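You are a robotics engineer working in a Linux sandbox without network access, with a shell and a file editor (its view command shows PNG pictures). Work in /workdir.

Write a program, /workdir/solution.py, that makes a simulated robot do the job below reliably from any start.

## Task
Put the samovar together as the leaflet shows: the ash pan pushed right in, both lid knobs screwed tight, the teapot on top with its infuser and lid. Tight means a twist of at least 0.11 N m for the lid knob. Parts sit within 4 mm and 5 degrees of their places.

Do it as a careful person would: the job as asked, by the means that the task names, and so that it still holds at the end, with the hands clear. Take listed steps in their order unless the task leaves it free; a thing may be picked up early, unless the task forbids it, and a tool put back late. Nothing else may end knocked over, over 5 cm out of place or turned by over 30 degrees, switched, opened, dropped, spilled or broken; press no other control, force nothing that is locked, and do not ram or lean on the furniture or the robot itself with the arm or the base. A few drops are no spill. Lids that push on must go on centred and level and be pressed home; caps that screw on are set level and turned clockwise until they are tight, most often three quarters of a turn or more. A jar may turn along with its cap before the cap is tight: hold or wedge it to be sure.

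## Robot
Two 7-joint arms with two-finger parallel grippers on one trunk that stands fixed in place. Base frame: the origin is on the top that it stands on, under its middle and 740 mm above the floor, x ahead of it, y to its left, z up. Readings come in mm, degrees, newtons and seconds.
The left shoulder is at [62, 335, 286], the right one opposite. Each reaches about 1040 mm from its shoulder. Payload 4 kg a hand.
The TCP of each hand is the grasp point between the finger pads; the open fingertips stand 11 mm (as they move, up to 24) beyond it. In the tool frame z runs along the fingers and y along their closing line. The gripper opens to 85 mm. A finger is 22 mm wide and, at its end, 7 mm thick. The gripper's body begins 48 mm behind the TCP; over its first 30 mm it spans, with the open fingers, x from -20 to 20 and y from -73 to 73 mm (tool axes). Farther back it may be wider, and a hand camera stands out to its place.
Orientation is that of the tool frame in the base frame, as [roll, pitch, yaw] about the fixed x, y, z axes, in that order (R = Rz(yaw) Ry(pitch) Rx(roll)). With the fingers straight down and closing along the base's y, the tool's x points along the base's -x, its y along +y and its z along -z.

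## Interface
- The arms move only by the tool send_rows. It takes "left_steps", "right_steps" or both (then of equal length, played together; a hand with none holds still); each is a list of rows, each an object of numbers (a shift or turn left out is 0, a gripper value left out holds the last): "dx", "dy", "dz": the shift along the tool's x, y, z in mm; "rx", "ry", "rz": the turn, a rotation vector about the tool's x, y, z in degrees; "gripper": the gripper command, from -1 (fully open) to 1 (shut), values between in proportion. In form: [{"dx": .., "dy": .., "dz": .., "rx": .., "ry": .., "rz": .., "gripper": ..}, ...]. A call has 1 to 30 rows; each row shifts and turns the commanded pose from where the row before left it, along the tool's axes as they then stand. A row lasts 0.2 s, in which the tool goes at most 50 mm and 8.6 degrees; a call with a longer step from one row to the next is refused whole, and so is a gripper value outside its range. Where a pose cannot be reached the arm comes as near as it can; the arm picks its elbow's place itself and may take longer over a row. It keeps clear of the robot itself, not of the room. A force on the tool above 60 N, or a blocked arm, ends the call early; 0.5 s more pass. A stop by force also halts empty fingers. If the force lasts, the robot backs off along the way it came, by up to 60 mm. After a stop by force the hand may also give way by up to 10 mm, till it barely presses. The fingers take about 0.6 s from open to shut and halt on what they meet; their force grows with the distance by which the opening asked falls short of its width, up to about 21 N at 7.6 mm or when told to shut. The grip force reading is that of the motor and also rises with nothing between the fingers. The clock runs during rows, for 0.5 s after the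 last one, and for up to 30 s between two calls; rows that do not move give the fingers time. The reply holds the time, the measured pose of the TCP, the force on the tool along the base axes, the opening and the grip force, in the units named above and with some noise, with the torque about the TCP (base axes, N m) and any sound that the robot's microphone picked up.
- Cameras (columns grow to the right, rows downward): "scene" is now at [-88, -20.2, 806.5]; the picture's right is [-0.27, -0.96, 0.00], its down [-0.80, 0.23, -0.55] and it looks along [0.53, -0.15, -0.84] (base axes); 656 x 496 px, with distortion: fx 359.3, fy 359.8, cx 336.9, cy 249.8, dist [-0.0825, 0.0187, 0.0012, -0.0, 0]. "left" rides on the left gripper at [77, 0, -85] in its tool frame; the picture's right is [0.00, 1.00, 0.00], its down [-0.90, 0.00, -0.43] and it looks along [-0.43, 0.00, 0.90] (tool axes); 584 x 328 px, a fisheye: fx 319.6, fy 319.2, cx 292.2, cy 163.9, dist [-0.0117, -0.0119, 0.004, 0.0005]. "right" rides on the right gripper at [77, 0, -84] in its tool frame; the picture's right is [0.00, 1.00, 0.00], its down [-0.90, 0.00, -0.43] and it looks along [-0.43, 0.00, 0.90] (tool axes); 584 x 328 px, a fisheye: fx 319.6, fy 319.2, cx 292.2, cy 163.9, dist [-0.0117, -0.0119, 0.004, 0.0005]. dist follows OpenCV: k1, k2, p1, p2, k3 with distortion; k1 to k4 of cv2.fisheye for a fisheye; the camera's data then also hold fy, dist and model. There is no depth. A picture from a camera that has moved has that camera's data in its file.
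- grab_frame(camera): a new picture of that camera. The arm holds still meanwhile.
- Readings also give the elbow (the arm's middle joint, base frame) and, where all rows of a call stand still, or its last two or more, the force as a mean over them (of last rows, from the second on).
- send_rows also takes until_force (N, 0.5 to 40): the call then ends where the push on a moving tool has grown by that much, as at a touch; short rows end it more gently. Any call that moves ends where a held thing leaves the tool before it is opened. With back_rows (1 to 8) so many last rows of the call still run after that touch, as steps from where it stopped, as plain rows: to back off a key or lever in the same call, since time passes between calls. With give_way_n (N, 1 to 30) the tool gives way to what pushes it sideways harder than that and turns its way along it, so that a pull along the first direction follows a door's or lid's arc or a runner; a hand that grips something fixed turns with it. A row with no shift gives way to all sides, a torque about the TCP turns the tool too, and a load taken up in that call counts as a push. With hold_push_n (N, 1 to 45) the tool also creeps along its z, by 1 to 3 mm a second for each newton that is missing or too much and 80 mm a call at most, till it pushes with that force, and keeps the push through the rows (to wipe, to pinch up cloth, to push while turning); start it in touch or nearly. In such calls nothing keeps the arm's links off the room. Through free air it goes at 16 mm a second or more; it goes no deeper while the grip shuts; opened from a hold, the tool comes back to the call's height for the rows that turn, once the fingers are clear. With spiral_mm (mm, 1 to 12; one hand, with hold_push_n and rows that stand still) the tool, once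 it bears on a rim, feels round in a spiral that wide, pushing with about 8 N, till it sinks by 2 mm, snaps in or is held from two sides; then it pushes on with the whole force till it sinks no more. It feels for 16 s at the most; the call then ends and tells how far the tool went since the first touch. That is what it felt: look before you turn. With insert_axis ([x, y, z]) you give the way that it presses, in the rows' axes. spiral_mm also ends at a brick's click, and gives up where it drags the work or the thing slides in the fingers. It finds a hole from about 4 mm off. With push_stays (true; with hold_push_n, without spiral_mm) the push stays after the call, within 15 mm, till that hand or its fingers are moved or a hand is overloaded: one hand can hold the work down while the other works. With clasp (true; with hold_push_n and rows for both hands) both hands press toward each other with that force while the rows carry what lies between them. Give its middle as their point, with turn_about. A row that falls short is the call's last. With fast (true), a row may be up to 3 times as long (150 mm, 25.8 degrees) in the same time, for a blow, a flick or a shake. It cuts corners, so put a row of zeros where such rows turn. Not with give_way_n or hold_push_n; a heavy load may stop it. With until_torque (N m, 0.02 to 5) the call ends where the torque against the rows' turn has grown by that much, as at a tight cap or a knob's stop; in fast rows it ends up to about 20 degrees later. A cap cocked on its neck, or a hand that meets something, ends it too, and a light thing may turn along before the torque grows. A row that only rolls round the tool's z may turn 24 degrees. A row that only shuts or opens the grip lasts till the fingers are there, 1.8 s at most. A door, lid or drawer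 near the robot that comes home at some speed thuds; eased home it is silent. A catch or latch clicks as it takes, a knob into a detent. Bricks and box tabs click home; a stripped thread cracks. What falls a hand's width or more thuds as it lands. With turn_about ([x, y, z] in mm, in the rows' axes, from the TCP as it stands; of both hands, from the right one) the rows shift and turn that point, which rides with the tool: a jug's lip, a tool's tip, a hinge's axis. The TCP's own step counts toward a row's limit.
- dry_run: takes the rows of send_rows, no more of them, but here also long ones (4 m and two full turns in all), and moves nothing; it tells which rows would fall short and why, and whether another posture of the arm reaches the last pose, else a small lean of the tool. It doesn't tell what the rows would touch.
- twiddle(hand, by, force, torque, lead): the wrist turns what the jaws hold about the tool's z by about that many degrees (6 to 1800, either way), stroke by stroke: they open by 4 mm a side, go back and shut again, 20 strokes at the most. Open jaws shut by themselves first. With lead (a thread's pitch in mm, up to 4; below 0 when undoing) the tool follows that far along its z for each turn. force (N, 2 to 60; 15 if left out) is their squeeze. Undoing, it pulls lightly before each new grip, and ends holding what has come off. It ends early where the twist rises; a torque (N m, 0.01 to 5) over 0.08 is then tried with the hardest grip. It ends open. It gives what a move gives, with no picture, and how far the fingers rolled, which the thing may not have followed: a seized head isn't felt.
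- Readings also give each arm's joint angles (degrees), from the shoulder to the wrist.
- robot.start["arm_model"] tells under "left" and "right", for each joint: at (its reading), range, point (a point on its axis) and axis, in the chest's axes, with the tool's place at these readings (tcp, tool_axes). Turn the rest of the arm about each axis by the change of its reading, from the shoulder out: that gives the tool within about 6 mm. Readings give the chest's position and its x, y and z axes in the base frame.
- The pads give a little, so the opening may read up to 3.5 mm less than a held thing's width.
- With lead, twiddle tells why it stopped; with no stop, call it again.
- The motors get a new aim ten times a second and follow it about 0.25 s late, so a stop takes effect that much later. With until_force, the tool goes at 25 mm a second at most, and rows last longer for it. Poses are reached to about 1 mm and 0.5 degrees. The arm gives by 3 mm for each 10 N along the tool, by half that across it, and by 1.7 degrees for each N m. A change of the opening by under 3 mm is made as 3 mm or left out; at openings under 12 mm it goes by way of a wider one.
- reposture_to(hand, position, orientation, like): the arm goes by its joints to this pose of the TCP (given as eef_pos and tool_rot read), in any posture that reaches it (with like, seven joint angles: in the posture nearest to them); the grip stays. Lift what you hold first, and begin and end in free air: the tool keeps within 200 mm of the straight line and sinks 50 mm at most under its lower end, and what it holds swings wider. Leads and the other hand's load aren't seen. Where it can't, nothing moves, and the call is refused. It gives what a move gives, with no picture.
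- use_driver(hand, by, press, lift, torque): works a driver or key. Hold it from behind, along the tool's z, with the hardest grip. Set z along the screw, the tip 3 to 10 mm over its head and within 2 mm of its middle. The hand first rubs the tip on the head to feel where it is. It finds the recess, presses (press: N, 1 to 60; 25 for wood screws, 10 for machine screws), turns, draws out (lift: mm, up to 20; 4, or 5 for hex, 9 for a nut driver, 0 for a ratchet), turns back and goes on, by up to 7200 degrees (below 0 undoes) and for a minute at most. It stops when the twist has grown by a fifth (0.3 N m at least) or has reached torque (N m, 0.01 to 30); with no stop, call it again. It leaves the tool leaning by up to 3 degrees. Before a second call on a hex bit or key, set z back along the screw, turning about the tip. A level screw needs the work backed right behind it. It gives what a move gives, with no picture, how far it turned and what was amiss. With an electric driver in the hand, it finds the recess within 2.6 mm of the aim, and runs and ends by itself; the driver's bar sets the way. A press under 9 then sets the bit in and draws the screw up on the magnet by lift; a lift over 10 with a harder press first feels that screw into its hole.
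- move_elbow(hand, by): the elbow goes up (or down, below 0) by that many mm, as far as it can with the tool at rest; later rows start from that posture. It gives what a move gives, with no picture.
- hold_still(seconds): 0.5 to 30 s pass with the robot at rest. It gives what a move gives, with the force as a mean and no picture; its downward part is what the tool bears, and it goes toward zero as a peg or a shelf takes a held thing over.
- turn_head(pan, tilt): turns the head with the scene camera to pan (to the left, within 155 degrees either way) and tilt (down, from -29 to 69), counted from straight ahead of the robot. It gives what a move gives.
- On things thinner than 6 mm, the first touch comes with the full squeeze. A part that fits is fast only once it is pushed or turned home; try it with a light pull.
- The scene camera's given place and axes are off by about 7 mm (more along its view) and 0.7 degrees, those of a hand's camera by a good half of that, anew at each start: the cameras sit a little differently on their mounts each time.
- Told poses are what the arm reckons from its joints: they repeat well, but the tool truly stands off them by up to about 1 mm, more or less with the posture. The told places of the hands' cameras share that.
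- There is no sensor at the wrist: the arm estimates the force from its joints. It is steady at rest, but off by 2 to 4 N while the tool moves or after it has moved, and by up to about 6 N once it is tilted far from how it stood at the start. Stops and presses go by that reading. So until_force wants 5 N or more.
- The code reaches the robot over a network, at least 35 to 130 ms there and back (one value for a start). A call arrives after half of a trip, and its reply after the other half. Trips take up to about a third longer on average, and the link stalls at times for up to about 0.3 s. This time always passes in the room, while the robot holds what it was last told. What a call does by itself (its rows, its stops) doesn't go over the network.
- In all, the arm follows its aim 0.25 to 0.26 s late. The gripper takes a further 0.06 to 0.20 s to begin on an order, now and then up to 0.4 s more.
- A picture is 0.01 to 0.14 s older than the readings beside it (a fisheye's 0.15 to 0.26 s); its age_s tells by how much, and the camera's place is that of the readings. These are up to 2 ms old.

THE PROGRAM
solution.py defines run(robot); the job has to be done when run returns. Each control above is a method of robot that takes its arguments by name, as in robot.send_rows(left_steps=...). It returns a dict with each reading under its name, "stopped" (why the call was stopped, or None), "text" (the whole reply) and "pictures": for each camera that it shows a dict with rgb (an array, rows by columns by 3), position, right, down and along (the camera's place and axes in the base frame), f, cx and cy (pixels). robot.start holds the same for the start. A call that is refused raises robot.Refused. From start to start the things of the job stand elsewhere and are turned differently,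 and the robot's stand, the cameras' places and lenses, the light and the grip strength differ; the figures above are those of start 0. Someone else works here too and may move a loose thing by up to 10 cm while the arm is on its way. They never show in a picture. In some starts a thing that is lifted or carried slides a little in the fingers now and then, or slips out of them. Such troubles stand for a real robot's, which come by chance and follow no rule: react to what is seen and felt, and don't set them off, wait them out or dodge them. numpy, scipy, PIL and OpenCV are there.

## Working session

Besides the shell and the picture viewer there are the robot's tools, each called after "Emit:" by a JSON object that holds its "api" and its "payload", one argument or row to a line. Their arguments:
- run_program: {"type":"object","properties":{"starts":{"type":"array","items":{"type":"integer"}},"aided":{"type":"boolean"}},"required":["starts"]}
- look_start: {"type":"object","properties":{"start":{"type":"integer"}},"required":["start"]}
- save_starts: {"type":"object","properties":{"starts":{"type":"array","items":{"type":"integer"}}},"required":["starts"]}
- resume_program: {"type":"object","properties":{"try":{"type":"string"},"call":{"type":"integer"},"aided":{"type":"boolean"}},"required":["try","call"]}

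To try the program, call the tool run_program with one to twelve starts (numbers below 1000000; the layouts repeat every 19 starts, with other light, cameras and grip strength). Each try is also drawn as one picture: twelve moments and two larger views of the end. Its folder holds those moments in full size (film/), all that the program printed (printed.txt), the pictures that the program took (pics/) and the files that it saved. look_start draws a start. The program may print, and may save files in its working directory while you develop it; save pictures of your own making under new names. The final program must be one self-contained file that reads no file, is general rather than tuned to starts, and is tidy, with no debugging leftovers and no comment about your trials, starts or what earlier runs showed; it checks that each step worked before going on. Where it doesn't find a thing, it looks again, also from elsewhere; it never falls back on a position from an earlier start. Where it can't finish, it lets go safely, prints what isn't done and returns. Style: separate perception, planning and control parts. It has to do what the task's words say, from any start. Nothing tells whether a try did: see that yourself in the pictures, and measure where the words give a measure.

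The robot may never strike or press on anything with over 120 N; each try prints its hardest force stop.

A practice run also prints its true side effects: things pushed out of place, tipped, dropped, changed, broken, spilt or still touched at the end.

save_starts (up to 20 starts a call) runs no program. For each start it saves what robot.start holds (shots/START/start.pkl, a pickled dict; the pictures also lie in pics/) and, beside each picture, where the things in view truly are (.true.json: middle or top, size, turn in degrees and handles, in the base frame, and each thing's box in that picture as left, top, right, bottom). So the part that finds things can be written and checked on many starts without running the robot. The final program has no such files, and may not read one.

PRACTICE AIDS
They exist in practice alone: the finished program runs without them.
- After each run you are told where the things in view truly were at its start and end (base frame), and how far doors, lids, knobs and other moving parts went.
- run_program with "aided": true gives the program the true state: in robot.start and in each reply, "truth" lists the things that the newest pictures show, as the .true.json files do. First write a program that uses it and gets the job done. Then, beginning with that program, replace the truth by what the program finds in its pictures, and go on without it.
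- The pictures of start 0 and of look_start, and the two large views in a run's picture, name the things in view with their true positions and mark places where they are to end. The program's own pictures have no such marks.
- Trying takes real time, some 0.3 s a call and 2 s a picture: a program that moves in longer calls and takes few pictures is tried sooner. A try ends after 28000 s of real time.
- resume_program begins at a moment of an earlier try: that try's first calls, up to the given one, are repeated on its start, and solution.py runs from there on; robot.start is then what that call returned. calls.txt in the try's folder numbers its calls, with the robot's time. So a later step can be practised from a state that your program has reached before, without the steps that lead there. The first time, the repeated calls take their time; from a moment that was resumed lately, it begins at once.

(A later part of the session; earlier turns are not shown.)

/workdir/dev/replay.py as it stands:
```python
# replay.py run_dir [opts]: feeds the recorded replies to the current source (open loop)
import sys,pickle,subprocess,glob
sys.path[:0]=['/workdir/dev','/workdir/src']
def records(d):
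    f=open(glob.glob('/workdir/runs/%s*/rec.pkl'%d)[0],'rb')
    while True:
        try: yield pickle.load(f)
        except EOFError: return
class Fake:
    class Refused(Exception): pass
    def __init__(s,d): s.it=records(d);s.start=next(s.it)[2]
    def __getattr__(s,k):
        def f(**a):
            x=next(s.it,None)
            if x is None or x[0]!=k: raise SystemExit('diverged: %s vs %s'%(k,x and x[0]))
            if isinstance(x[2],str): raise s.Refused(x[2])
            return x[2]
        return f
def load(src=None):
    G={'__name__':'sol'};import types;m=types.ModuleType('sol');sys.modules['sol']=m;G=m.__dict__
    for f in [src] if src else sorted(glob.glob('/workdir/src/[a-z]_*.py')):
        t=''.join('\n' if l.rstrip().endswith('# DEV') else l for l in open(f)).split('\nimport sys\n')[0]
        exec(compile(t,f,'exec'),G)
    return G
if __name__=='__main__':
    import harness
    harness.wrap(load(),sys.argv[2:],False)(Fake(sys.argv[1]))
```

```bash
cd /workdir; cat src/f_watch.py; cat dev/build.py dev/drops.py dev/harness.py
```

```text
from f_vision import *  # DEV

NAMES = ["boiler", "block"] + [seat.name for seat in SEATS]
HAND_MOUNT = np.array([2.5, 2.5, 4.5, 0.4, 0.4, 0.4])
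HEAD_MOUNT = np.array([6, 6, 9, 0.8, 0.8, 0.8])


class Watcher:
    """Keeps the world up to date from pictures."""

    def __init__(self):
        self.world = World()
        self.mounts, self.whites = {}, {}
        self.grain = {}  # for each thing, the size of a pixel where it was last measured
        self.lost, self.fallen = set(), set()
        self.drawings = 0.0  # how many of the leaflet's drawings were made out
        self.spots = np.mgrid[-200:1200:35, -900:900:35, 12:13].reshape(3, -1).T.astype(float)
        self.searched = np.zeros(len(self.spots), bool)

    def picture(self, camera, data, bodies):
        """A picture with the robot masked out. Each body holds an arm's balls, its tool's pose and its opening."""
        picture = Picture(camera, data, self.mounts.get(camera, np.eye(4)))
        for hand, (balls, tool, opening) in bodies.items():
            picture.hide_balls(balls[:14] if hand == camera else balls)
            if hand == camera:
                picture.tool, picture.opening = tool, opening
                if hand not in self.mounts:
                    self.mounts[hand] = shift_to_pads([picture])
                    picture.T = picture.told @ self.mounts[hand]
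                picture.hide_fingers()
        if self.world.table is not None:
            picture.balance(self.world, self.whites.get(camera))
            self.whites[camera] = picture.white
        return picture

    def missing(self):
        return [name for name in NAMES[1:] if name not in self.world.things or name in self.lost]

    def note(self, picture, name, T):
        self.world.things[name] = T
        self.grain[name] = picture.pixel_size(self.world.middle(name))
        self.lost.discard(name)

    def lose(self, name):
        self.lost.add(name)
        self.world.fitted.discard(name)
        self.fallen.add(kind_of(name))
        self.searched[:] = False

    def read_room(self, pictures):
        """Finds the table, the larger things, the leaflet and the wall."""
        world = self.world
        world.table = find_table([picture for picture in pictures if picture.camera == "scene"])
        for picture in pictures:
            picture.balance(world)
            wanted = [name for name in ("boiler", "lid") if name not in world.things]
            for name, T in discover(picture, world, wanted).items() if wanted else ():
                self.note(picture, name, T)
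        self.drawings, world.things["leaflet"] = find_leaflet(pictures, world)
        world.things["wall"] = wall_behind(world.table, world.things["leaflet"])

    def sight_boiler(self, picture):
        """Finds the boiler anew, before anything is fitted to it."""
        found = discover(picture, World(table=self.world.table), ["boiler"])
        if found and picture.pixel_size(found["boiler"][:3, 3]) < 0.8 * self.grain.get("boiler", np.inf):
            self.note(picture, "boiler", found["boiler"])
        return bool(found)

    def calibrate_hand(self, pictures):
        """Finds how a hand's camera sits on its mount from several views of the boiler, and which way that faces."""
        bare, trials = World(table=self.world.table), []
        mount = self.mounts[pictures[0].camera] @ shift_to_pads(pictures)
        for picture in pictures:
            picture.T = picture.told @ mount
            picture.hide_fingers()
        evidences = [Evidence(picture, bare) for picture in pictures]
        boiler = [Group(["boiler"], self.world.things["boiler"], (8, 8, 0, 0, 0, 5))]
        things = adjust(pictures, {"boiler": boiler[0].pivot}, boiler, (12, 6), HAND_MOUNT)
        for flip in FLIPS["boiler"]:
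            T = things["boiler"] @ turn(Z, flip)
            trials.append((sum(each.slide("boiler", T, 0.0, 0)[0] * each.picture.pixel_size(T[:3, 3]) ** 2 for each in evidences), T))
        things = adjust(pictures, {"boiler": max(trials, key=lambda trial: trial[0])[1]}, boiler, (4, 2), HAND_MOUNT)
        if np.median([judge(picture, things, "boiler").quality for picture in pictures]) < 0.45:
            raise Trouble("the views of the boiler don't agree")
        self.mounts[pictures[0].camera] = inverse(pictures[0].told) @ pictures[0].T
        self.note(pictures[-1], "boiler", things["boiler"])

    def calibrate_head(self, pictures):
        """Finds how the scene camera sits from the things that the hands have seen; forgets what only it has seen."""
        picture, world = pictures[-1], self.world
        found = discover(picture, World(table=world.table), ["boiler"])
        if found:
            ways = [apply(T, (0, 0, 120)) - picture.eye for T in (found["boiler"], world.things["boiler"])]
            picture.T = pose(picture.eye, swing(*ways) @ picture.T[:3, :3])
        self.world = world = world.changed(**{name: None for name, grain in self.grain.items() if grain > 1.8})
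        adjust([picture], world.things, [Group(list(set(NAMES) & set(world.things)), np.eye(4), np.zeros(6))], (6, 3, 2), HEAD_MOUNT)
        self.mounts["scene"] = inverse(picture.told) @ picture.T
        for each in pictures:
            each.T = each.told @ self.mounts["scene"]

    def review(self, picture):
        """Checks the loose things that a picture shows, and looks in it for those that are missing."""
        world, absent, sought = self.world, set(), self.missing()
        if Faces(picture, {"boiler": world.things["boiler"]}, "boiler").share > 0.6:
            things, verdict = self.fit_samovar(picture, world)
            if verdict.share > 0.4 and (verdict.quality < 0.25 or gap(things["boiler"], world.things["boiler"])[0] > 12):
                self.lose("boiler")
                raise Trouble("the samovar is not where it was")
        for name in set(NAMES[1:]) - {*world.fitted, *sought}:
            if Faces(picture, world.things, name).share > 0.6:
                things = adjust([picture], world.things, [level_group(world, name, 3, 4)], (4, 2))
                verdict, finer = judge(picture, things, name), self.grain[name] / picture.pixel_size(world.middle(name))
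                if verdict.quality < 0.3:
                    absent.add(name)
                if name in absent or finer > 1.5 or (finer > 0.8 and not verdict.found):
                    sought.append(name)
                elif finer > 0.8:
                    self.note(picture, name, things[name])
        found = discover(picture, world.changed(**dict.fromkeys(sought)), sought, self.fallen) if sought else {}
        for name, T in found.items():
            alikes = [each for each in sought if kind_of(each) == kind_of(name)]
            name = min(alikes, key=lambda each: self.strangeness(each, T, each in absent))
            self.note(picture, name, T)
            sought.remove(name)
        for name in absent.intersection(sought):
            self.lose(name)
        spots, rays = self.spots, unit(self.spots - picture.eye)
        distance = np.linalg.norm(spots - picture.eye, axis=1)
        self.searched |= picture.shows(spots) & (distance < 520) & (cast_all(world.things, picture.eye, rays)[0] > distance - 40)

    def strangeness(self, name, T, absent):
        """How unlikely it is that the thing seen at T is the one of that name."""
        if name not in self.world.things:
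            return 60.0
        distance = np.linalg.norm(apply(T, SHAPES[kind_of(name)].centre) - self.world.middle(name))
        return min(distance, 50.0) if absent or name in self.lost else distance

    def spot_to_search(self, name):
        """Where to look next for a thing; None when all of the table has been searched."""
        left = ~self.searched & (self.world.inside_table(self.spots) > 0)
        left &= self.world.changed(**{name: None}).room(self.spots[:, None], 0.0) > 5
        if not left.any():
            return None
        likely = self.world.middle(name if name in self.world.things else "boiler")
        spots = self.spots[left]
        worth = np.exp(-cdist(spots, spots, "sqeuclidean") / 130 ** 2) @ np.exp(-np.linalg.norm(spots - likely, axis=1) / 150)
        return spots[worth.argmax()]

    def give_up_on(self, spot):
        self.searched |= np.linalg.norm(self.spots - spot, axis=1) < 80

    def measure(self, pictures, name):
        """Measures a part from close by."""
        world, kind = self.world, kind_of(name)
        if name in world.fitted:
            return self.inspect(pictures, SEAT_OF[name])
        T = world.things[name]
        steady = T[2, 2] > 0.999 and abs(T[2, 3]) < 1
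        group = Group([name], pose(world.middle(name)), (3, 3, 0, 0, 0, 6) if steady else (3, 3, 1.5, 2, 2, 6))
        things = adjust(pictures, world.things, [group], (6, 3, 2))
        verdicts = [judge(picture, things, name) for picture in pictures]
        if not any(verdict.found for verdict in verdicts) or any(v.share > 0.5 and v.quality < 0.3 for v in verdicts):
            self.lose(name)
            raise Trouble(f"the {kind} is not where it was")
        self.note(pictures[-1], name, things[name])

    def fit_samovar(self, picture, world, focus=None):
        """The things of a world with its samovar laid on the picture, most closely about a point, and how well it lies."""
        names = list(world.samovar())
        groups = [Group(names, world.things["boiler"], (5, 5, 0, 0, 0, 3))]
        for loose in world.fitted & {"lid", "teapot"}:
            play = 0.0 if "ring" in names else 0.5
            knobs = [name for name in world.fitted if SEAT_OF[name].thread and SEAT_OF[name].on == loose]
            groups.append(Group([loose, *knobs], world.things[loose], (play, play, 0, 0, 0, 2)))
        things = adjust([picture], world.things, groups, (7, 3))
        if focus is not None:
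            things = adjust([picture], things, [Group(names, pose(focus), (0.7, 0.7, 0, 0, 0, 0), 45.0)], (2,))
        return things, judge_together(picture, things, names)

    def follow_samovar(self, picture, focus):
        """Measures the boiler and all that is fitted to it, if the picture shows enough of them."""
        things, verdict = self.fit_samovar(picture, self.world, focus)
        if verdict.share > 0.1:
            if verdict.quality < 0.35:
                self.lose("boiler")
                raise Trouble("the samovar is not where it was")
            self.world.things.update(things)

    def sight_samovar(self, picture):
        """Looks for the samovar near where it was, and tells whether it was found."""
        world, T = self.world, self.world.things["boiler"]
        evidence = Evidence(picture, world.changed(**dict.fromkeys(world.samovar())))
        for yaws, step, count in ([0], 10, 14), (range(-48, 49, 8), 3, 6), (range(-6, 7, 2), 1.5, 3):
            tries = [(*evidence.slide_group(world.samovar(T @ turn(Z, yaw)), step, count), yaw) for yaw in yaws]
            _, offset, yaw = max(tries, key=lambda found: found[0])
            T = moved(T @ turn(Z, yaw), offset)
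        things, verdict = self.fit_samovar(picture, world.changed(**world.samovar(T)))
        if verdict.found:
            world.things.update(things)
        return verdict.found

    def in_fingers(self, picture, name, tool, held):
        """How the part in the fingers lies in the tool's frame, given that it may have sunk or swung between them."""
        pads, T = frame(apply(tool, 15 * Z), tool[:3, 1], -Z), tool @ held
        sunk, swung = (Group([name], pads, (4, 0, 0.4, 4 * (name in ("lid", "teapot")), 0, angle)) for angle in (0, 8))
        trials = [(0.1 * bool(drop), moved(T, drop * pads[:3, 0]), sunk) for drop in (0, 5, 10, 15, -5)]
        trials += [(0.15 + 0.05 * bool(drop or angle), pads @ shift(drop) @ turn(Z, angle) @ inverse(pads) @ T, swung)
                   for drop in (0, 6) for angle in (0, 12, -12, 25, -25)]
        merit, seen = best_fit([picture], self.world.things, name, trials, 0.8)
        return inverse(tool) @ seen if merit > 0.35 else held

    def inspect(self, pictures, seat):
        """Measures a part at its seat, as level if that explains the pictures."""
        world, name = self.world, seat.name
        goal, pivot = world.goal(seat), pose(world.middle(name))
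        T, level = upright(world.things[name], goal[2, 3]), Group([name], pivot, (2, 2, 0, 0, 0, 4))
        if name == "pan":
            starts = [goal @ shift(y=-out) for out in range(0, 60, 6)]
        elif REPEATS[kind_of(name)] < ROUND:
            starts = [T @ turn(Z, sign * yaw) for yaw in (4, 8, 13, 20) for sign in (1, -1)]
        else:
            starts = [goal]
        merit, T = best_fit(pictures, world.things, name, [(0.0, T, level)] + [(0.03, each, level) for each in starts], 0.85)
        anyhow = Group([name], pivot, (2, 2, 2, 4, 4, 4))
        askew = best_fit(pictures, world.things, name, [(0.15, each, anyhow) for each in (T, moved(goal, 5 * Z), world.things[name])], 0.85)
        merit, T = max((merit, T), askew, key=lambda found: found[0])
        if merit < 0.3:
            self.lose(name)
            raise Trouble(f"the {name} is not at its seat")
        self.note(pictures[-1], name, T)
        if seat.thread and world.is_fast(seat):
            world.turn_lid_with(seat)
# build.py [dev]  -> solution.py ; with 'dev' appends the tracing harness
import sys,glob
parts=[]
for f in sorted(glob.glob('/workdir/src/[a-z]_*.py')):
    parts.append(''.join(l for l in open(f) if not l.rstrip().endswith('# DEV')).strip('\n'))
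s='\n\n\n'.join(parts)+'\n'
if len(sys.argv)>1:
    s+="\n\nimport sys\nsys.path.insert(0,'/workdir/dev')\nimport harness\nrun=harness.wrap(globals(),%r)\n"%(sys.argv[2:],)
open('/workdir/solution.py','w').write(s);print(len(s.splitlines()),'lines')
# practice only: lets go of each part once at a random place on its way
_travel=Job.travel;DROPPED=set();RND=[]
def _tr(j,q,hand=None):
    if not RND: RND.append(np.random.default_rng(int(abs(j.rig.robot.start['pictures']['scene']['f'])*1000)))
    r=RND[0]
    if j.load and hand in (None,j.hand) and j.load.name not in DROPPED and r.random()<0.8:
        rig,h=j.rig,j.hand;world,balls=j.surroundings(h);path=j.planner.route(world,h,rig.posture(h),q,balls,rig.posture(other(h)))
        if path is not None:
            DROPPED.add(j.load.name);Q=np.vstack([rig.posture(h),path]);L=np.abs(np.diff(Q,axis=0)).max(1);s=r.random()*L.sum()
            for a,b,l in zip(Q,Q[1:],L):
                b=a+(b-a)*min(1,s/l)
                for wp in np.linspace(a,b,int(np.abs(b-a).max()/70)+2)[1:]: require(rig.swing_to(h,wp))
                s-=l
                if s<=0: break
            rig.open_to(h,rig.opening(h)+6);rig.open_to(h,0)
            raise Trouble('FORCED %s %s'%(j.load.name,rig.tool(h)[:3,3].round()))
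    _travel(j,q,hand)
Job.travel=_tr
PATIENCE=9
# tracing + recording of all robot replies (for offline replay)
import pickle,time,json,warnings,numpy as np,traceback,sys,zlib
np.set_printoptions(suppress=True,linewidth=220,precision=2)
NAMES={'samovar boiler':'boiler','ash pan':'pan','tap handle':'handle','charcoal insert':'insert','boiler lid':'lid','teapot ring':'ring','enamel teapot':'teapot','tea infuser':'infuser','teapot lid':'potlid','lid knob':'knob','small parts block':'block','samovar leaflet':'leaflet'}
class Rec:
    def __init__(s,robot,record):
        s.r=robot;s.start=robot.start;s.Refused=robot.Refused;s.f=open('rec.pkl','wb') if record else None;s.n=0;s.truth=robot.start.get('truth');s.put(('start',{},robot.start))
    def put(s,x):
        if s.f: pickle.dump(x,s.f);s.f.flush()
    def __getattr__(s,k):
        def f(**a):
            s.n+=1
            try: r=getattr(s.r,k)(**a)
            except s.Refused as e: s.put((k,a,str(e)));raise
            s.put((k,a,r))
            if k=='grab_frame': s.truth=r.get('truth')
            return r
        return f
def wrap(G,opts,record=True):
    g=type('G',(),{})();g.__dict__=G;run0=G['run'];S={}
    out=open('trace.txt','w') if record else sys.stdout
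    def P(*a): print('[%d t%.0f c%.0f]'%(S['rec'].n,S['job'].rig.reading['time_s'],time.process_time()-S['c0']),*a,flush=True,file=out)
    def both(t):
        P(t)
        if record: print(S['rec'].n,t.replace('Trouble: ','').replace('stopped ','')[:52],flush=True)
    G['print']=both
    def after(cls,name,fn):
        f=getattr(cls,name)
        def w(self,*a,**k):
            r=f(self,*a,**k)
            try: fn(self,r,*a,**k)
            except Exception: traceback.print_exc(file=sys.stdout)
            return r
        setattr(cls,name,w)
    def before(cls,name,fn):
        f=getattr(cls,name)
        def w(self,*a,**k):
            fn(self,*a,**k);return f(self,*a,**k)
        setattr(cls,name,w)
    def vec(T): return np.r_[T[:3,3],g.rotvec(T[:3,:3])]
    def tr(name,T=None):
        t=S['rec'].truth;w=S['job'].world
        if not t or (T is None and name not in w.things): return ''
        T=w.things[name] if T is None else T;k=g.kind_of(name);c=g.apply(T,g.SHAPES[k].centre)
        L=[x for x in t if NAMES.get(x['name'])==k]
        if not L: return ''
        x=min(L,key=lambda x:np.linalg.norm(c-x['centre']))
        return '<%s est-true %s yaw %s tilt %.1f/%s>'%(name,(c-x['centre']).round(1),'%.1f'%g.wrap(g.heading(T[:3,0])-x['yaw'],360/g.REPEATS[k]) if g.REPEATS[k]<24 else '-',g.angle_between(T[:3,2],g.Z),x['tilt'])
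    G['P'],G['tr'],G['S']=P,tr,S
    before(g.Job,'__init__',lambda j,r:S.update(job=j))
    def mv(rig,r,hand,aim,control,args):
        T=rig.tool(hand);rd=rig.reading;guard='until_force' in args or 'until_torque' in args
        q=np.array(args['like']) if 'like' in args else None
        if r or guard or rd.get('heard') or (q is not None and np.abs(rig.posture(hand)-q).max()>8):
            P('   ',control[:4],hand,'at',T[:3,3].round(1),'err',(T[:3,3]-aim[:3,3]).round(1),'F',rig.force(hand),'op',rig.opening(hand),rd.get('heard') or '',(r or '')[:70],'' if q is None else (q.round(),rig.posture(hand).round()))
    after(g.Rig,'move',mv)
    after(g.Rig,'twiddle',lambda rig,r,hand,**k:P('    twiddle',rig.tool(hand)[:3,3],rig.posture(hand).round(),{k:v for k,v in rig.reading.items() if not k.startswith(('left','right','chest','text','pictures','truth','head '))}))
    W=g.Watcher
    after(W,'read_room',lambda w,r,p:P('room',w.world.table[1]*2,'drawings %.1f'%w.drawings,w.world.things['leaflet'][:2,3].round(),tr('leaflet'),tr('boiler')))
    after(W,'calibrate_hand',lambda w,r,p:P('mount',p[0].camera,vec(w.mounts[p[0].camera]),[round(g.judge(x,w.world.things,'boiler').quality,2) for x in p],tr('boiler')))
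    after(W,'calibrate_head',lambda w,r,p:P('mount scene',vec(w.mounts['scene'])))
    def rv0(w,p,*a): S['old']=dict(w.world.things)
    def rv(w,r,p,*a):
        ch=['%s %s'%(n,'new' if n not in S['old'] else '%.0f'%np.linalg.norm(g.apply(S['old'][n],g.SHAPES[g.kind_of(n)].centre)-w.world.middle(n))) for n,T in w.world.things.items() if n not in S['old'] or np.linalg.norm(g.apply(S['old'][n],g.SHAPES[g.kind_of(n)].centre)-w.world.middle(n))>6]
        if ch or w.missing(): P('  review',p.camera,'changed',ch,'missing',w.missing())
    before(W,'review',rv0);after(W,'review',rv)
    def qs(w,ps,n): return ' '.join('%.2f/%.2f/%.2f'%(v.share,v.edges,v.colours) for v in (g.judge(p,w.world.things,n) for p in ps))
    after(W,'measure',lambda w,r,ps,n:n in w.world.fitted or P('  measure',n,w.world.middle(n).round(1),qs(w,ps,n),tr(n)))
    def ins(w,r,ps,seat):
        n=seat.name;goal=w.world.goal(seat);T=g.nearest_alike(g.kind_of(n),w.world.things[n],goal)
        P('  inspect',n,r,'off',vec(g.inverse(goal)@T),qs(w,ps,n),tr(n))
    after(W,'inspect',ins)
    def fs0(w,*a,**k): S['b']=w.world.things['boiler']
    before(W,'follow_samovar',fs0)
    after(W,'follow_samovar',lambda w,r,p,f=None:P("  samovar moved",vec(g.inverse(S['b'])@w.world.things['boiler'])[[0,1,5]],qs(w,[p],'lid' if 'lid' in w.world.fitted else 'boiler'),tr('boiler'),tr('lid') if 'lid' in w.world.fitted else ''))
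    def inf(w,r,p,n,tool,held):
        if r is None: P('  in fingers',n,'unseen',tr(n));return
        l=S['job'].load;s=g.shift(z=15);v=g.judge(p,{**w.world.things,n:tool@r},n)
        P('  in fingers',n,vec(g.inverse(s)@r@g.inverse(l.taken)@s),'%.2f/%.2f/%.2f'%(v.share,v.edges,v.colours),'op',S['job'].rig.opening(S['job'].hand),tr(n,tool@l.taken))
    after(W,'in_fingers',inf)
    before(g.Job,'take',lambda j,t:P('TAKE',t.name,t.hand,'seat' if t.seated else 'table %s'%t.place.T[:2,3].round(),'lean',t.grip.lean,'w',t.grip.width,'cost %.0f'%t.cost,t.pick.q.round(),t.place.q.round()))
    before(g.Job,'look_at',lambda j,p,*a:P('LOOK AT',p))
    after(g.Job,'insert',lambda j,r,seat,T:P('  inserted',seat.name,'short %.1f'%(j.rig.tool(j.hand)[2,3]-T[2,3])))
    after(g.Job,'push_pan',lambda j,r,seat,T:P('  pan short %.1f'%((j.tool_for(j.world.goal(seat))-j.rig.tool(j.hand))[:3,3]@j.world.goal(seat)[:3,1])))
    before(g.Job,'shunt',lambda j,h,st,c:P('SHUNT',h,vec(g.inverse(c[0])@c[-1])))
    def dump(j,seat):
        P('STATE',seat.name);w=j.watcher;pickle.dump((dict(w.__dict__,world=w.world.__dict__),j.planner.parks,j.hand,j.done),open('state%d.pkl'%S['rec'].n,'wb'))
    before(g.Job,'advance',dump)
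    def restore(path):
        def survey(j):
            d,j.planner.parks,j.hand,*x=pickle.load(open(path,'rb'));j.watcher.__dict__.update(d,world=g.World(**d['world']));j.done=set(x[0] if x else j.world.fitted);j.world.fitted=set(j.world.fitted)
            for n,T in j.world.things.items(): j.world.things[n]=g.pose(T[:3,3],g.Rotation.from_matrix(T[:3,:3]).as_matrix())
        g.Job.survey=survey
    G['restore']=restore
    after(W,'sight_samovar',lambda w,r,p:P('  sight samovar',p.camera,r,qs(w,[p],'lid' if 'lid' in w.world.fitted else 'boiler'),tr('boiler')))
    def case(kind):
        def f(w,ps,*a):
            if record: pickle.dump((kind,[p.n for p in (ps if isinstance(ps,list) else [ps])],a,dict(w.__dict__,world=dict(w.world.__dict__),spots=None,searched=None)),S.setdefault('cases',None) or S.__setitem__('cases',open('cases.pkl','wb')) or S['cases']);S['cases'].flush()
        before(W,kind,f)
    for k in ('in_fingers','measure','follow_samovar','review','sight_samovar'): case(k)
    after(W,'picture',lambda w,r,*a:setattr(r,'n',S['rec'].n))
    def run(robot):
        warnings.simplefilter('ignore');S['c0']=time.process_time();S['rec']=Rec(robot,record);t0=time.time()
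        for o in opts: exec(open(o).read() if o.endswith('.py') else o,G)
        try: run0(S['rec'])
        except Exception: traceback.print_exc(file=sys.stdout)
        both('END real %.0f s'%(time.time()-t0))
    return run
```

```bash
cd /workdir; cat src/f_vision.py
```

```text
from e_camera import *  # DEV


class Faces:
    """Samples of one thing's surface that a picture should show, and the share of the thing that they are."""

    def __init__(self, picture, things, name):
        shape, T = SHAPES[kind_of(name)], things[name]
        corners = picture.project(apply(T, shape.skin))
        low, high = corners.min(0) - 2, corners.max(0) + 2
        self.step = max(1.0, np.sqrt(np.prod(high - low) / 1000))
        pixels = np.mgrid[low[0]:high[0]:self.step, low[1]:high[1]:self.step].reshape(2, -1).T
        rays = picture.rays(pixels)
        depth, material, _ = shape.cast(apply(inverse(T), picture.eye), rays @ T[:3, :3])
        hit = np.flatnonzero(np.isfinite(depth))
        others = {each: pose for each, pose in things.items() if each != name}
        seen = hit[(cast_all(others, picture.eye, rays[hit])[0] > depth[hit] - 2) & picture.shows_at(pixels[hit], depth[hit])]
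        self.points, self.pixels = picture.eye + rays[seen] * depth[seen, None], pixels[seen]
        self.material, self.share = material[seen], len(seen) / max(len(hit), 1)


class Edges:
    """Samples of one thing's edges that a picture should show."""

    def __init__(self, picture, things, name, spacing=None):
        shape, T, eye = SHAPES[kind_of(name)], things[name], picture.eye
        size = picture.pixel_size(apply(T, shape.centre))
        points, tangents = shape.edges(apply(inverse(T), eye), size * (spacing or np.clip(shape.radius / size / 20, 1.5, 4)))
        points, tangents = apply(T, points), tangents @ T[:3, :3].T
        sides = np.cross(unit(points - eye), tangents)
        keep = picture.shows(points) & (np.linalg.norm(sides, axis=1) > 0.3)
        points, tangents, sides = points[keep], tangents[keep], unit(sides[keep])
        rays = unit(np.vstack([unit(points - eye) + way * sides for way in (-3e-4, 3e-4)]))
        depth, material, normal, _ = (np.array(np.split(each, 2)) for each in cast_all(things, eye, rays))
        depth = depth - np.linalg.norm(points - eye, axis=1)
        sharp = (np.abs(depth[0] - depth[1]) > 3) | (material[0] != material[1])
        keep = (depth.max(0) > -1.5) & (np.abs(depth.min(0)) < 5) & (sharp | (np.sum(normal[0] * normal[1], 1) < 0.7))
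        self.materials, self.worth = material[:, keep], np.where(sharp, CONTRAST[material[0], material[1]], 0.15)[keep]
        self.lay(picture, points[keep], tangents[keep])

    def lay(self, picture, points, tangents):
        """Finds where the samples lie in the picture and how they run there."""
        self.picture, self.points, self.pixels = picture, points, picture.project(points)
        sides = unit(np.cross(points - picture.eye, tangents))
        self.along = unit(picture.project(points + 0.01 * tangents) - self.pixels)
        across = (picture.project(points + 0.01 * sides) - self.pixels) / 0.01
        across -= self.along * np.sum(across * self.along, 1, keepdims=True)
        self.across, self.slopes = unit(across), sides * np.linalg.norm(across, axis=1, keepdims=True)
        self.direction = np.round(np.arctan2(across[:, 1], across[:, 0]) * 6 / np.pi).astype(int) % 6

    def matches(self, reach):
        """Where steps in colour lie across each sample, in pixels, and how much each looks like that edge."""
        picture, s = self.picture, np.arange(-reach - 1.5, reach + 1.51, 0.5)
        line = self.pixels[:, None] + self.across[:, None] * s[:, None]
        lines = np.array([sample(picture.light, line + k * self.along[:, None]) for k in (-1, 0, 1)])
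        light = lines.mean(0)
        step = np.linalg.norm(light[:, 2:] - light[:, :-2], axis=2)
        slant = np.linalg.norm(lines[2] - lines[0], axis=2)[:, 3:-3] / 2
        before, peak, after = step[:, 1:-3], step[:, 2:-2], step[:, 3:-1]
        strength = (peak - slant) / (light[:, 3:-3].mean(2) + 0.005) ** 0.55
        shown = picture.shows_at(line[:, 3:-3], np.linalg.norm(self.points - picture.eye, axis=1)[:, None])
        strength *= (peak >= before) & (peak > after) & shown
        tint = sample(picture.tints, line)
        colours = suits(tint[:, :-6], self.materials[0, :, None]) + suits(tint[:, 6:], self.materials[1, :, None])
        offsets = s[3:-3] + np.clip(0.25 * (before - after) / np.minimum(before - 2 * peak + after, -1e-9), -0.3, 0.3)
        return offsets, np.clip((strength - 0.03) / 0.2, 0, 2) ** 0.7 * (0.3 + 0.35 * colours)

    def rates(self, pivot):
        """How many pixels the samples move for each shift and turn of the pivot's frame."""
        turning = np.radians(np.cross(self.points - pivot[:3, 3], self.slopes))
        return np.hstack([self.slopes @ pivot[:3, :3], turning @ pivot[:3, :3]])


class PadEdges(Edges):
    """Samples of the edges of the finger pads, as the hand's own camera sees them."""

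    def __init__(self, picture):
        lines = PAD_LINES + (0, picture.opening / 2, finger_tip(picture.opening))
        lines = apply(picture.tool, np.vstack([lines, lines * (1, -1, 1)]))
        points, tangents = along_lines(lines, 1.0)
        self.materials, self.worth = np.full((2, len(points)), ANY), np.ones(len(points))
        self.lay(picture.unmasked(), points, tangents)


@dataclass
class Group:
    """Things that move as one, and how far they may be off in shifts and turns of the pivot's frame."""
    names: list
    pivot: np.ndarray
    freedom: tuple
    focus: float = np.inf  # edges farther than this from the pivot count little


def screw(x):
    return pose(x[:3], Rotation.from_rotvec(x[3:], degrees=True).as_matrix())


def adjust(pictures, things, groups, reaches=(5, 2.5), mount=np.zeros(6)):
    """Moves the first group, and the others within it, till their edges lie on those in the pictures.

    Given a freedom, the camera's mount moves too.
    """
    spread, start, whole = np.concatenate([*(group.freedom for group in groups), mount]) + 1e-4, things, groups[0]
    x, mounted = np.zeros(len(spread)), [picture.T for picture in pictures]
    for reach in reaches:
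        rows = []
        for picture, name in itertools.product(pictures, whole.names):
            edges = Edges(picture, things, name)
            J = np.hstack([*(edges.rates(group.pivot) * (name in group.names) for group in groups), -edges.rates(picture.T)])
            found, strength = edges.matches(reach)
            near = np.exp(-np.sum((edges.points - whole.pivot[:3, 3]) ** 2, 1) / whole.focus ** 2)
            rows.append((J, found + (J @ x)[:, None], strength, edges.worth * (0.05 + near)))
        for picture in (picture for picture in pictures if mount.any() and picture.tool is not None):
            edges = PadEdges(picture)
            J = np.hstack([np.zeros((len(edges.points), len(x) - 6)), -edges.rates(picture.T)])
            found, strength = edges.matches(min(reach, 3))
            found, strength = (np.pad(each, ((0, 0), (0, rows[0][1].shape[1] - strength.shape[1]))) for each in
                               np.broadcast_arrays(found, strength))
            rows.append((J, found + (J @ x)[:, None], strength, edges.worth))
        J, offsets, strengths, worth = map(np.concatenate, zip(*rows))
        for width in np.geomspace(reach * 0.7, 0.6, 10):
            odds = strengths * np.exp(-0.5 * ((offsets - (J @ x)[:, None]) / width) ** 2)
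            odds *= (worth / (odds.sum(1) + 0.15))[:, None]
            x = np.linalg.solve(J.T @ (J * odds.sum(1)[:, None]) + np.diag(spread ** -2.0), J.T @ np.sum(odds * offsets, 1))
        things = dict(start)
        for group, motion in reversed(list(zip(groups, x.reshape(-1, 6)))):
            things.update({name: group.pivot @ screw(motion) @ inverse(group.pivot) @ things[name] for name in group.names})
        for picture, T in zip(pictures, mounted):
            picture.T = T @ screw(x[-6:])
    return things


@dataclass
class Verdict:
    """How much of a thing is in view, and how well its edges and colours agree with the picture."""
    share: float
    edges: float
    colours: float
    area: float = 1e-3  # in pixels

    @property
    def quality(self):
        return self.edges * self.colours

    @property
    def found(self):
        return self.share > 0.35 and self.quality > 0.5 + 0.15 * (1 - self.share)


def judge(picture, things, name):
    faces, edges = Faces(picture, things, name), Edges(picture, things, name)
    if len(faces.points) < 10 or len(edges.points) < 10:
        return Verdict(0.0, 0.0, 0.0)
    offsets, strengths = edges.matches(2.0)
    support = np.minimum(2 * strengths, 1) * np.exp(-0.5 * (offsets / 1.2) ** 2)
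    colours = suits(sample(picture.tints, faces.pixels), faces.material)
    return Verdict(faces.share, np.average(support.max(1), weights=edges.worth), colours.mean(), len(colours) * faces.step ** 2)


def judge_together(picture, things, names):
    verdicts = np.array([astuple(judge(picture, things, name)) for name in names])
    return Verdict(*np.average(verdicts, 0, verdicts[:, -1]))


def best_fit(pictures, things, name, trials, enough=1.0):
    """Fits a thing from several starts, each with a handicap, a pose and a group; returns the best merit and its pose."""
    best = -1.0, None
    for handicap, T, group in trials:
        if best[0] < enough - handicap:
            fitted = adjust(pictures, {**things, name: T}, [group], (7, 3, 2))
            verdicts = [judge(picture, fitted, name) for picture in pictures]
            merit = np.average([each.quality for each in verdicts], weights=[each.share + 1e-3 for each in verdicts]) - handicap
            best = max(best, (merit, fitted[name]), key=lambda found: found[0])
    return best


def edge_maps(picture):
    """For each of six directions and each pixel, what speaks for an edge."""
    smooth = cv2.GaussianBlur(picture.rgb, (0, 0), 0.7)
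    dx, dy = (cv2.Sobel(smooth, -1, *way, scale=1 / 8) / (smooth.mean(2, keepdims=True) + 0.2) for way in ((1, 0), (0, 1)))
    steps = [np.abs(dx * np.cos(a) + dy * np.sin(a)).max(2) for a in np.arange(6, dtype=np.float32) * np.pi / 6]
    return np.array([cv2.GaussianBlur(np.clip(18 * (step - across) - 0.2, 0, 1.3), (0, 0), 0.8) - 0.25
                     for step, across in zip(steps, steps[3:] + steps[:3])])


def shift_to_pads(pictures):
    """The shift of a hand's camera, in its own frame, with which the pads are where its pictures show them."""
    picture, edges = pictures[0], PadEdges(pictures[0])
    maps = np.sum([edge_maps(each) for each in pictures], 0)
    shifts = np.mgrid[-10:10.1:0.8, -10:10.1:0.8, -15:15.1:1.5].reshape(3, -1).T
    pixels = picture.project(edges.points - (shifts @ picture.T[:3, :3].T)[:, None])
    scores = sum(sample(maps[i], pixels[:, edges.direction == i]).sum(1) for i in range(6))
    return pose(shifts[scores.argmax()])


SEEDS = dict(boiler=2, lid=2, infuser=8, knob=5, handle=5)


class Evidence:
    """For each pixel, what speaks for each material and for edges of six directions, beyond the things known."""

    def __init__(self, picture, world):
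        self.picture = picture
        self.likely = np.array([likelihood(picture.tints, material) for material in range(ANY)])
        self.known = np.logaddexp(self.likely[TABLE], -2.5)
        T, half = world.table
        top = apply(T, np.mgrid[-1:1:40j, -1:1:40j, 0:1].reshape(3, -1).T * [*(half - 8), 0])
        self.clear = picture.open & picture.silhouette([top])
        self.steps, self.stack = edge_maps(picture), None
        for name, T in in_sight(world.things):
            self.explain(name, T)

    def explain(self, name, T):
        covered = self.picture.outline_of(SHAPES[kind_of(name)], T, 1)
        if name == "block":
            self.known[covered] = np.logaddexp(self.likely[WOOD][covered], -2.5)
            self.steps[:, covered] *= 0.5
        else:
            self.clear &= ~covered
        self.stack = None

    def at(self, channels, pixels):
        if self.stack is None:
            self.stack = np.concatenate([np.clip((self.likely - self.known) / 2, -1, 1), self.steps]) * self.clear
            self.stack[[STEEL, CREAM]] = 0
            self.stack[:, [0, -1]] = self.stack[:, :, [0, -1]] = 0
        height, width = self.clear.shape
        columns, rows = (np.clip(pixels[..., i] + 0.5, 0, end - 1).astype(np.int32) for i, end in enumerate((width, height)))
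        return self.stack.ravel()[(channels * height + rows) * width + columns]

    def slide_group(self, things, step, count):
        """The best of the shifts of these things that lie on a level grid, after its score."""
        picture, samples = self.picture.unmasked(), []
        for name in things:
            faces = Faces(picture, things, name)
            edges, plain = Edges(picture, things, name, 1.5 * faces.step), faces.material < ANY
            samples += [(faces.points[plain], faces.material[plain], np.full(plain.sum(), faces.step ** 2)),
                        (edges.points, ANY + edges.direction, 5 * edges.worth * faces.step)]
        points, channels, weights = map(np.concatenate, zip(*samples))
        offsets = step * np.mgrid[-count:count + 1, -count:count + 1].reshape(2, -1).T
        pixels = picture.project(points)
        rates = np.array([(picture.project(points + axis) - pixels).ravel() for axis in (X, Y)])
        scores = self.at(channels, pixels + (offsets @ rates).reshape(len(offsets), -1, 2)) @ weights
        return scores.max(), np.append(offsets[scores.argmax()], 0)

    def slide(self, kind, T, step, count):
        """The best of the poses that lie on a level grid about T, after its score."""
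        score, offset = self.slide_group({kind: T}, step, count)
        return score, moved(T, offset)

    def best_near(self, kind, rest, spot, span):
        """The best pose of a part that rests in that way within span of a spot on its floor, after its score."""
        shape, size, upright = SHAPES[kind], self.picture.pixel_size(spot), rest[0] % 180 == rest[1] % 180 == 0
        period = 360 if not upright else 0 if REPEATS[kind] == ROUND else 360 / REPEATS[kind]
        step, bulky = max(1.3 * size, span / 10), upright and kind in ("boiler", "lid", "teapot")
        rounds = [(np.arange(0, period, 60 if bulky else 20), step, int(span / step) + 1), ([-7, 0, 7], step / 2.5, 4)]
        rounds += [(np.arange(0, period, 10), step / 6, 1)] * bulky + [([-3, 0, 3], step / 6, 3)]
        score, T = 0.0, resting(kind, rest, spot[0], spot[1], 0, spot[2])
        for yaws, step, count in rounds:
            about = pose(T[:3, 3] if bulky else apply(T, shape.centre))
            tries = [self.slide(kind, about @ turn(Z, yaw) @ inverse(about) @ T, step, count) for yaw in (yaws if period else [0])]
            score, T = max(tries, key=lambda found: found[0])
            if score < 0:
                break
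        return score, T

    def seeds(self, kind, world):
        """Spots on the table or the block where the part's colours gather."""
        shape, (T, half), cell = SHAPES[kind], world.table, 4.0
        grid = apply(T, np.mgrid[-half[0]:half[0]:cell, -half[1]:half[1]:cell, 0:1].transpose(1, 2, 3, 0)[:, :, 0])
        grid[..., 2] = world.floor(grid)
        pixels = self.picture.project(grid + shape.centre[2] * Z)
        signs = np.maximum(0, np.max([self.at(material, pixels) for material in SIGNS[kind]], 0))
        busy = np.maximum(0, np.max([self.at(ANY + direction, pixels) for direction in range(6)], 0))
        signs, busy = (ndimage.gaussian_filter(each, shape.radius / cell / 3.5) for each in (signs, busy))
        signs *= np.minimum(1, 12 * busy)
        peaks = (signs == ndimage.maximum_filter(signs, int(1.5 * shape.radius / cell) | 1)) & (signs > 0.05)
        return grid[peaks][np.argsort(-signs[peaks])]


def level_group(world, name, slack=8.0, yaw=10.0):
    """A thing on its own, free to shift and turn on its floor."""
    return Group([name], pose(world.middle(name)), (slack, slack, 0, 0, 0, yaw))


def discover(picture, world, names, fallen=()):
    """Looks all over the table for these things, and returns the poses of those that it finds."""
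    evidence, found, world = Evidence(picture, world), {}, world.changed()

    def candidates(name):
        kind = kind_of(name)
        for spot in evidence.seeds(kind, world)[:SEEDS.get(kind, 3)]:
            rests = RESTS[kind][:None if kind in (*fallen, "knob") else 1]
            for rest, floor in itertools.product(rests, world.floors_about(spot, 20)):
                score, T = evidence.best_near(kind, rest, picture.on_level(picture.project(spot), floor), SHAPES[kind].radius * 0.6 + 6)
                for flip in FLIPS.get(kind, [0]) if score > 0 else []:
                    there = world.changed(**{name: T @ turn(Z, flip)})
                    things = adjust([picture], there.things, [level_group(there, name)], (4, 2))
                    verdict = judge(picture, things, name)
                    if verdict.found and world.has_place(name, things[name]):
                        yield evidence.slide(kind, things[name], 0.0, 0)[0] * verdict.quality ** 2, name, things[name]

    for batch in (["boiler"], ["lid", "block", "teapot"], ["ring", "potlid", "pan", "insert"], ["infuser", "knob", "handle"]):
        for _ in range(2):
            wanted = {kind_of(name): name for name in reversed(names) if kind_of(name) in batch and name not in found}
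            offers = sorted((offer for name in wanted.values() for offer in candidates(name)), key=lambda offer: -offer[0])
            for _, name, T in offers:
                if name not in found and world.has_place(name, T):
                    found[name] = world.things[name] = T
                    evidence.explain(name, T)
            if not offers:
                break
    return found


def find_leaflet(pictures, world):
    """Where the leaflet's rows of drawings match best: how many of the twelve do, and its pose."""
    panels = np.array([(x, y, 0) for y in (220, 131, 40) for x in (-147, -49, 49, 147)])
    hues = np.array([1, 1, 1, 1, 1, 1, 1, 1, -1, -1, 1, 1])
    marks = apply(LEAFLET_FACE, panels[:, None] + [(-8, -8, 0), (8, -8, 0), (0, 8, 0), (-44, 0, 0), (44, 0, 0)])
    layers = []
    for picture in pictures:
        shown = picture.open & ~np.any([picture.outline_of(SHAPES[kind_of(name)], T, 2) for name, T in in_sight(world.things)
                                        if name != "leaflet"], 0)
        layers.append(np.dstack([picture.tints[..., 0], suits(picture.tints, CREAM), shown]).astype(np.float32))

    def match(spots, R):
        scores = []
        for picture, layer in zip(pictures, layers):
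            red, paper, shown = np.moveaxis(sample(layer, picture.project(spots[:, None, None] + marks @ R.T)), -1, 0)
            ink = np.clip(hues * (red[..., :3].mean(-1) - red[..., 3:].mean(-1)) / (0.09 + 0.04 * hues), 0, 1)
            facing = (picture.eye - spots - R @ LEAFLET_FACE[:3, 3]) @ R @ LEAFLET_FACE[:3, 2] > 30
            scores.append((1.5 * ink * paper[..., 3:].min(-1) - 0.5) * shown.min(-1) * facing[:, None])
        total = np.sum(scores, (0, 2))
        return total.max(), np.max(scores, 0)[total.argmax()].sum(), pose(spots[total.argmax()], R)

    T, half = world.table
    back = np.mgrid[100 - half[0]:half[0] - 100:16, 0:half[1] - 60:16, 0:1].reshape(3, -1).T
    best = max((match(apply(T, back * side), T[:3, :3] @ rotation(Z, 90 - 90 * side + yaw))
                for side in (1, -1) for yaw in range(-42, 43, 6)), key=lambda found: found[0])[2]
    near = np.mgrid[-20:21:4, -20:21:4, 0:1].reshape(3, -1).T + best[:3, 3]
    return max((match(near, best[:3, :3] @ rotation(Z, yaw)) for yaw in range(-6, 7)), key=lambda found: found[0])[1:]
```

```bash
cd /workdir; cat dev/ed.py dev/rp.py dev/simplan.py; cat dev/l; for s in 0 1 5 6; do echo == $s; head -30 runs/022_start$s/printed.txt; done
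```

```text
def sub(p,*pairs):
    p=p if p[0]=='/' else '/workdir/src/'+p;s=open(p).read()
    for a,b in pairs:
        assert s.count(a)==1,(s.count(a),a)
        s=s.replace(a,b)
    open(p,'w').write(s)
def cut(f,a,b,new):
    p='/workdir/src/'+f;s=open(p).read();i=s.index(a);j=s.index(b,i);open(p,'w').write(s[:i]+new+s[j:])
# helpers to rebuild pictures of a recorded run: R=Run('019'); w=R.watcher(n); p=R.pic(n,w)
import sys;sys.path[:0]=['/workdir/dev','/workdir/src']
from vt import *
from i_job import *
from replay import records
import glob,re
from harness import NAMES as TN
class Run:
    def __init__(s,d):
        s.d=glob.glob('/workdir/runs/%s*'%d)[0];s.L=list(records(d));s.rig=Rig(type('R',(),{'start':s.L[0][2]}))
    def state(s,n):
        k=max(k for k in (int(re.findall(r'state(\d+)',f)[0]) for f in glob.glob(s.d+'/state*.pkl')) if k<=n)
        return pickle.load(open(s.d+'/state%d.pkl'%k,'rb'))
    def watcher(s,n):
        d=s.state(n)[0];w=Watcher();w.__dict__.update(d,world=World(**d['world']));return w
    def at(s,n):
        s.rig.reading=[r for k,a,r in s.L[:n+1] if not isinstance(r,str) and 'left_eef_pos' in r][-1];return s.rig
    def pic(s,n,w):
        k,a,r=s.L[n];return w.picture(a['camera'],r['pictures'][a['camera']],s.at(n).bodies())
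    def truth(s,n,name): return [t for t in s.L[n][2]['truth'] if TN.get(t['name'])==name]
    def frames(s,cam=None): return [i for i,(k,a,r) in enumerate(s.L) if k=='grab_frame' and cam in(None,a['camera'])]
    def cases(s,kind=None):
        f=open(s.d+'/cases.pkl','rb')
        while True:
            try: k,ns,a,d=pickle.load(f)
            except EOFError: return
            if kind in(None,k): yield k,ns,a,d
    def case(s,c):
        k,ns,a,d=copy.deepcopy(c);w=Watcher();w.__dict__.update({x:y for x,y in d.items() if y is not None},world=World(**d['world']))
        return w,[s.pic(n,w) for n in ns],a
def vec(T): return np.r_[T[:3,3],rotvec(T[:3,:3])]
def raw(R,n,sc=1): k,a,r=R.L[n];return cv2.resize(r['pictures'][a['camera']]['rgb'][...,::-1].copy(),None,fx=sc,fy=sc)
from tw import *
from e_camera import *
np.set_printoptions(suppress=True,linewidth=200)
tabs=pickle.load(open('/workdir/dev/tables.pkl','rb'))
def world_of(s):
    th=truth_things(s)
    w=World();w.things.update(th);w.table=tabs[s];w.things['wall']=wall_behind(w.table,th['leaflet']);return w
def sim(s,w=None,verbose=True):
    st=pickle.load(open(f'/workdir/shots/{s}/start.pkl','rb'));A=arms_of(st)
    w=w or world_of(s);P=Planner(A);q={h:np.array(st[h+'_joint angles']) for h in HANDS}
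    P.choose_parks(w,q);print('==',s,'boiler',w.things['boiler'][:2,3].round(),'slot faces',round(heading(-w.things['boiler'][:3,1])),'leaflet',w.things['leaflet'][:2,3].round(),'parks',P.parks['left'][0],P.parks['right'][0]);q=dict(P.parks);tot=0;bad=0
    for seat in SEATS[:1] if sys.argv[1]=='p' else SEATS:
        if seat.name not in w.things: continue
        goal=w.things['boiler']@pose(seat.place)
        for k in range(7):
            t0=time.time();name=seat.name
            if name=='pan' and not P.seat_is_free(w,seat,85):
                sh=P.shunt(w,seat,q,75)
                if sh:
                    print('  SHUNT',sh[0],sh[1].q.round(),(sh[2][-1]-sh[2][0])[:2,3].round(),round(wrap(heading(sh[2][-1][:3,0])-heading(sh[2][0][:3,0]))),'%.1f s'%(time.time()-t0));w.things['boiler']=sh[2][-1];continue
                print('  no shunt %.1f s'%(time.time()-t0))
            t=P.next_transfer(w,seat,q)
            if t is None:
                r=P.make_way(w,seat,q)
                if r is None: print('  NO PLAN',name,round(time.time()-t0,1));bad+=1;break
                t=r;name=t.name
            t1=time.time();h=t.hand;o=other(h)
            r0=P.route(w,o,q[o],P.parks[o],hand_balls(85),q[h]) if np.abs(q[o]-P.parks[o]).max()>1 else [q[o]]
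            tt=0 if r0 is None else np.abs(np.diff([q[o],*r0],axis=0)).max(1).sum()
            q[o]=P.parks[o]
            r1=P.route(w,h,q[h],t.pick.q,hand_balls(t.grip.spread))
            w2=w.changed(**{name:None})
            r2=P.route(w2,h,t.pick.path[-1],t.place.q,np.vstack([hand_balls(t.grip.width),load_balls(kind_of(name),inverse(t.grip.T))]))
            L=[None if r is None else (len(r),int(np.abs(np.diff([a,*r],axis=0)).max(1).sum())) for a,r in ((q[h],r1),(t.pick.path[-1],r2))]
            tot+=tt+sum(l[1] for l in L if l);fail=r0 is None or None in L
            w.things[name]=t.place.T@inverse(t.grip.T);q[h]=t.place.path[-1];bad+=fail
            if verbose or fail or t.cost>80 or t1-t0>6 or (not t.seated and 'knob' not in name): print('  %-8s %-5s %s lean %4d cost %3d (%2d %2d) %s  plan %.1f route %.1f'%(name,h,'seat' if t.seated else str(w.middle(name).round()),t.grip.lean,t.cost,t.pick.cost,t.place.cost,L,t1-t0,time.time()-t1),t.pick.q.round(),t.place.q.round(),'ROUTEFAIL' if fail else '')
            if t.place.brace: print('     brace',round(t.place.brace.cost),t.place.brace.q.round(),'y',round(t.grip.T[1,3]),'route',P.route(w.changed(pan=None),o,q[o],t.place.brace.q,hand_balls(60),t.place.q) is not None)
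            if t.seated: break
        w.fitted.add(seat.name)
    print('  joint travel time',round(tot/15),'bad',bad)
if __name__=='__main__':
    for s in map(int,sys.argv[2:]): sim(s,verbose=sys.argv[1] in 'vp')
#!/bin/bash
# short trace
/workdir/dev/log $1 $2 $3 | grep -v "\] send\|STATE\|\] repo.*(array\|changed \[\] missing\|samovar moved" | sed 's/ t[0-9]*\]/]/; s/np.float..//g; s/ yaw - / /; s/None //; s/-0\. /0 /g; s/\. / /g; s/\.\]/]/g' | cut -c1-${W:-140}
== 0
96 FORCED pan [ 648. -291.  122.]
109 in row 3 (right hand): the held thing left the tool;
115 there is no way to bring the pan to its seat
197 FORCED handle [ 215. -308.  158.]
207 there is no way to bring the handle to its seat
346 in row 3 (left hand): the held thing left the tool; 
349 Not done: handle, insert, lid, knob 1, knob 2, ring,
349 END real 1390 s
== 1
43 FORCED pan [ 596. -245.  289.]
124 FORCED handle [ 566. -278.  203.]
184 the arm fell short
192 the arm fell short
200 the arm fell short
208 the arm fell short
216 the arm fell short
224 the arm fell short
232 the arm fell short
240 the arm fell short
248 the arm fell short
250 Not done: insert, lid, knob 1, knob 2, ring, teapot,
250 END real 1075 s
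== 5
107 FORCED pan [186.  -6. 206.]
114 there is no way to bring the pan to its seat
120 there is no way to bring the pan to its seat
126 there is no way to bring the pan to its seat
132 there is no way to bring the pan to its seat
138 there is no way to bring the pan to its seat
139 Not done: pan, handle, insert, lid, knob 1, knob 2, 
139 END real 1194 s
== 6
78 the pan is not where it was
96 FORCED pan [520. 122. 100.]
111 FORCED infuser [497.  20. 130.]
175 the pan does not find its slot
231 the pan does not find its slot
286 the pan does not find its slot
303 Not done: pan, handle, insert, lid, knob 1, knob 2, 
303 END real 1427 s
```

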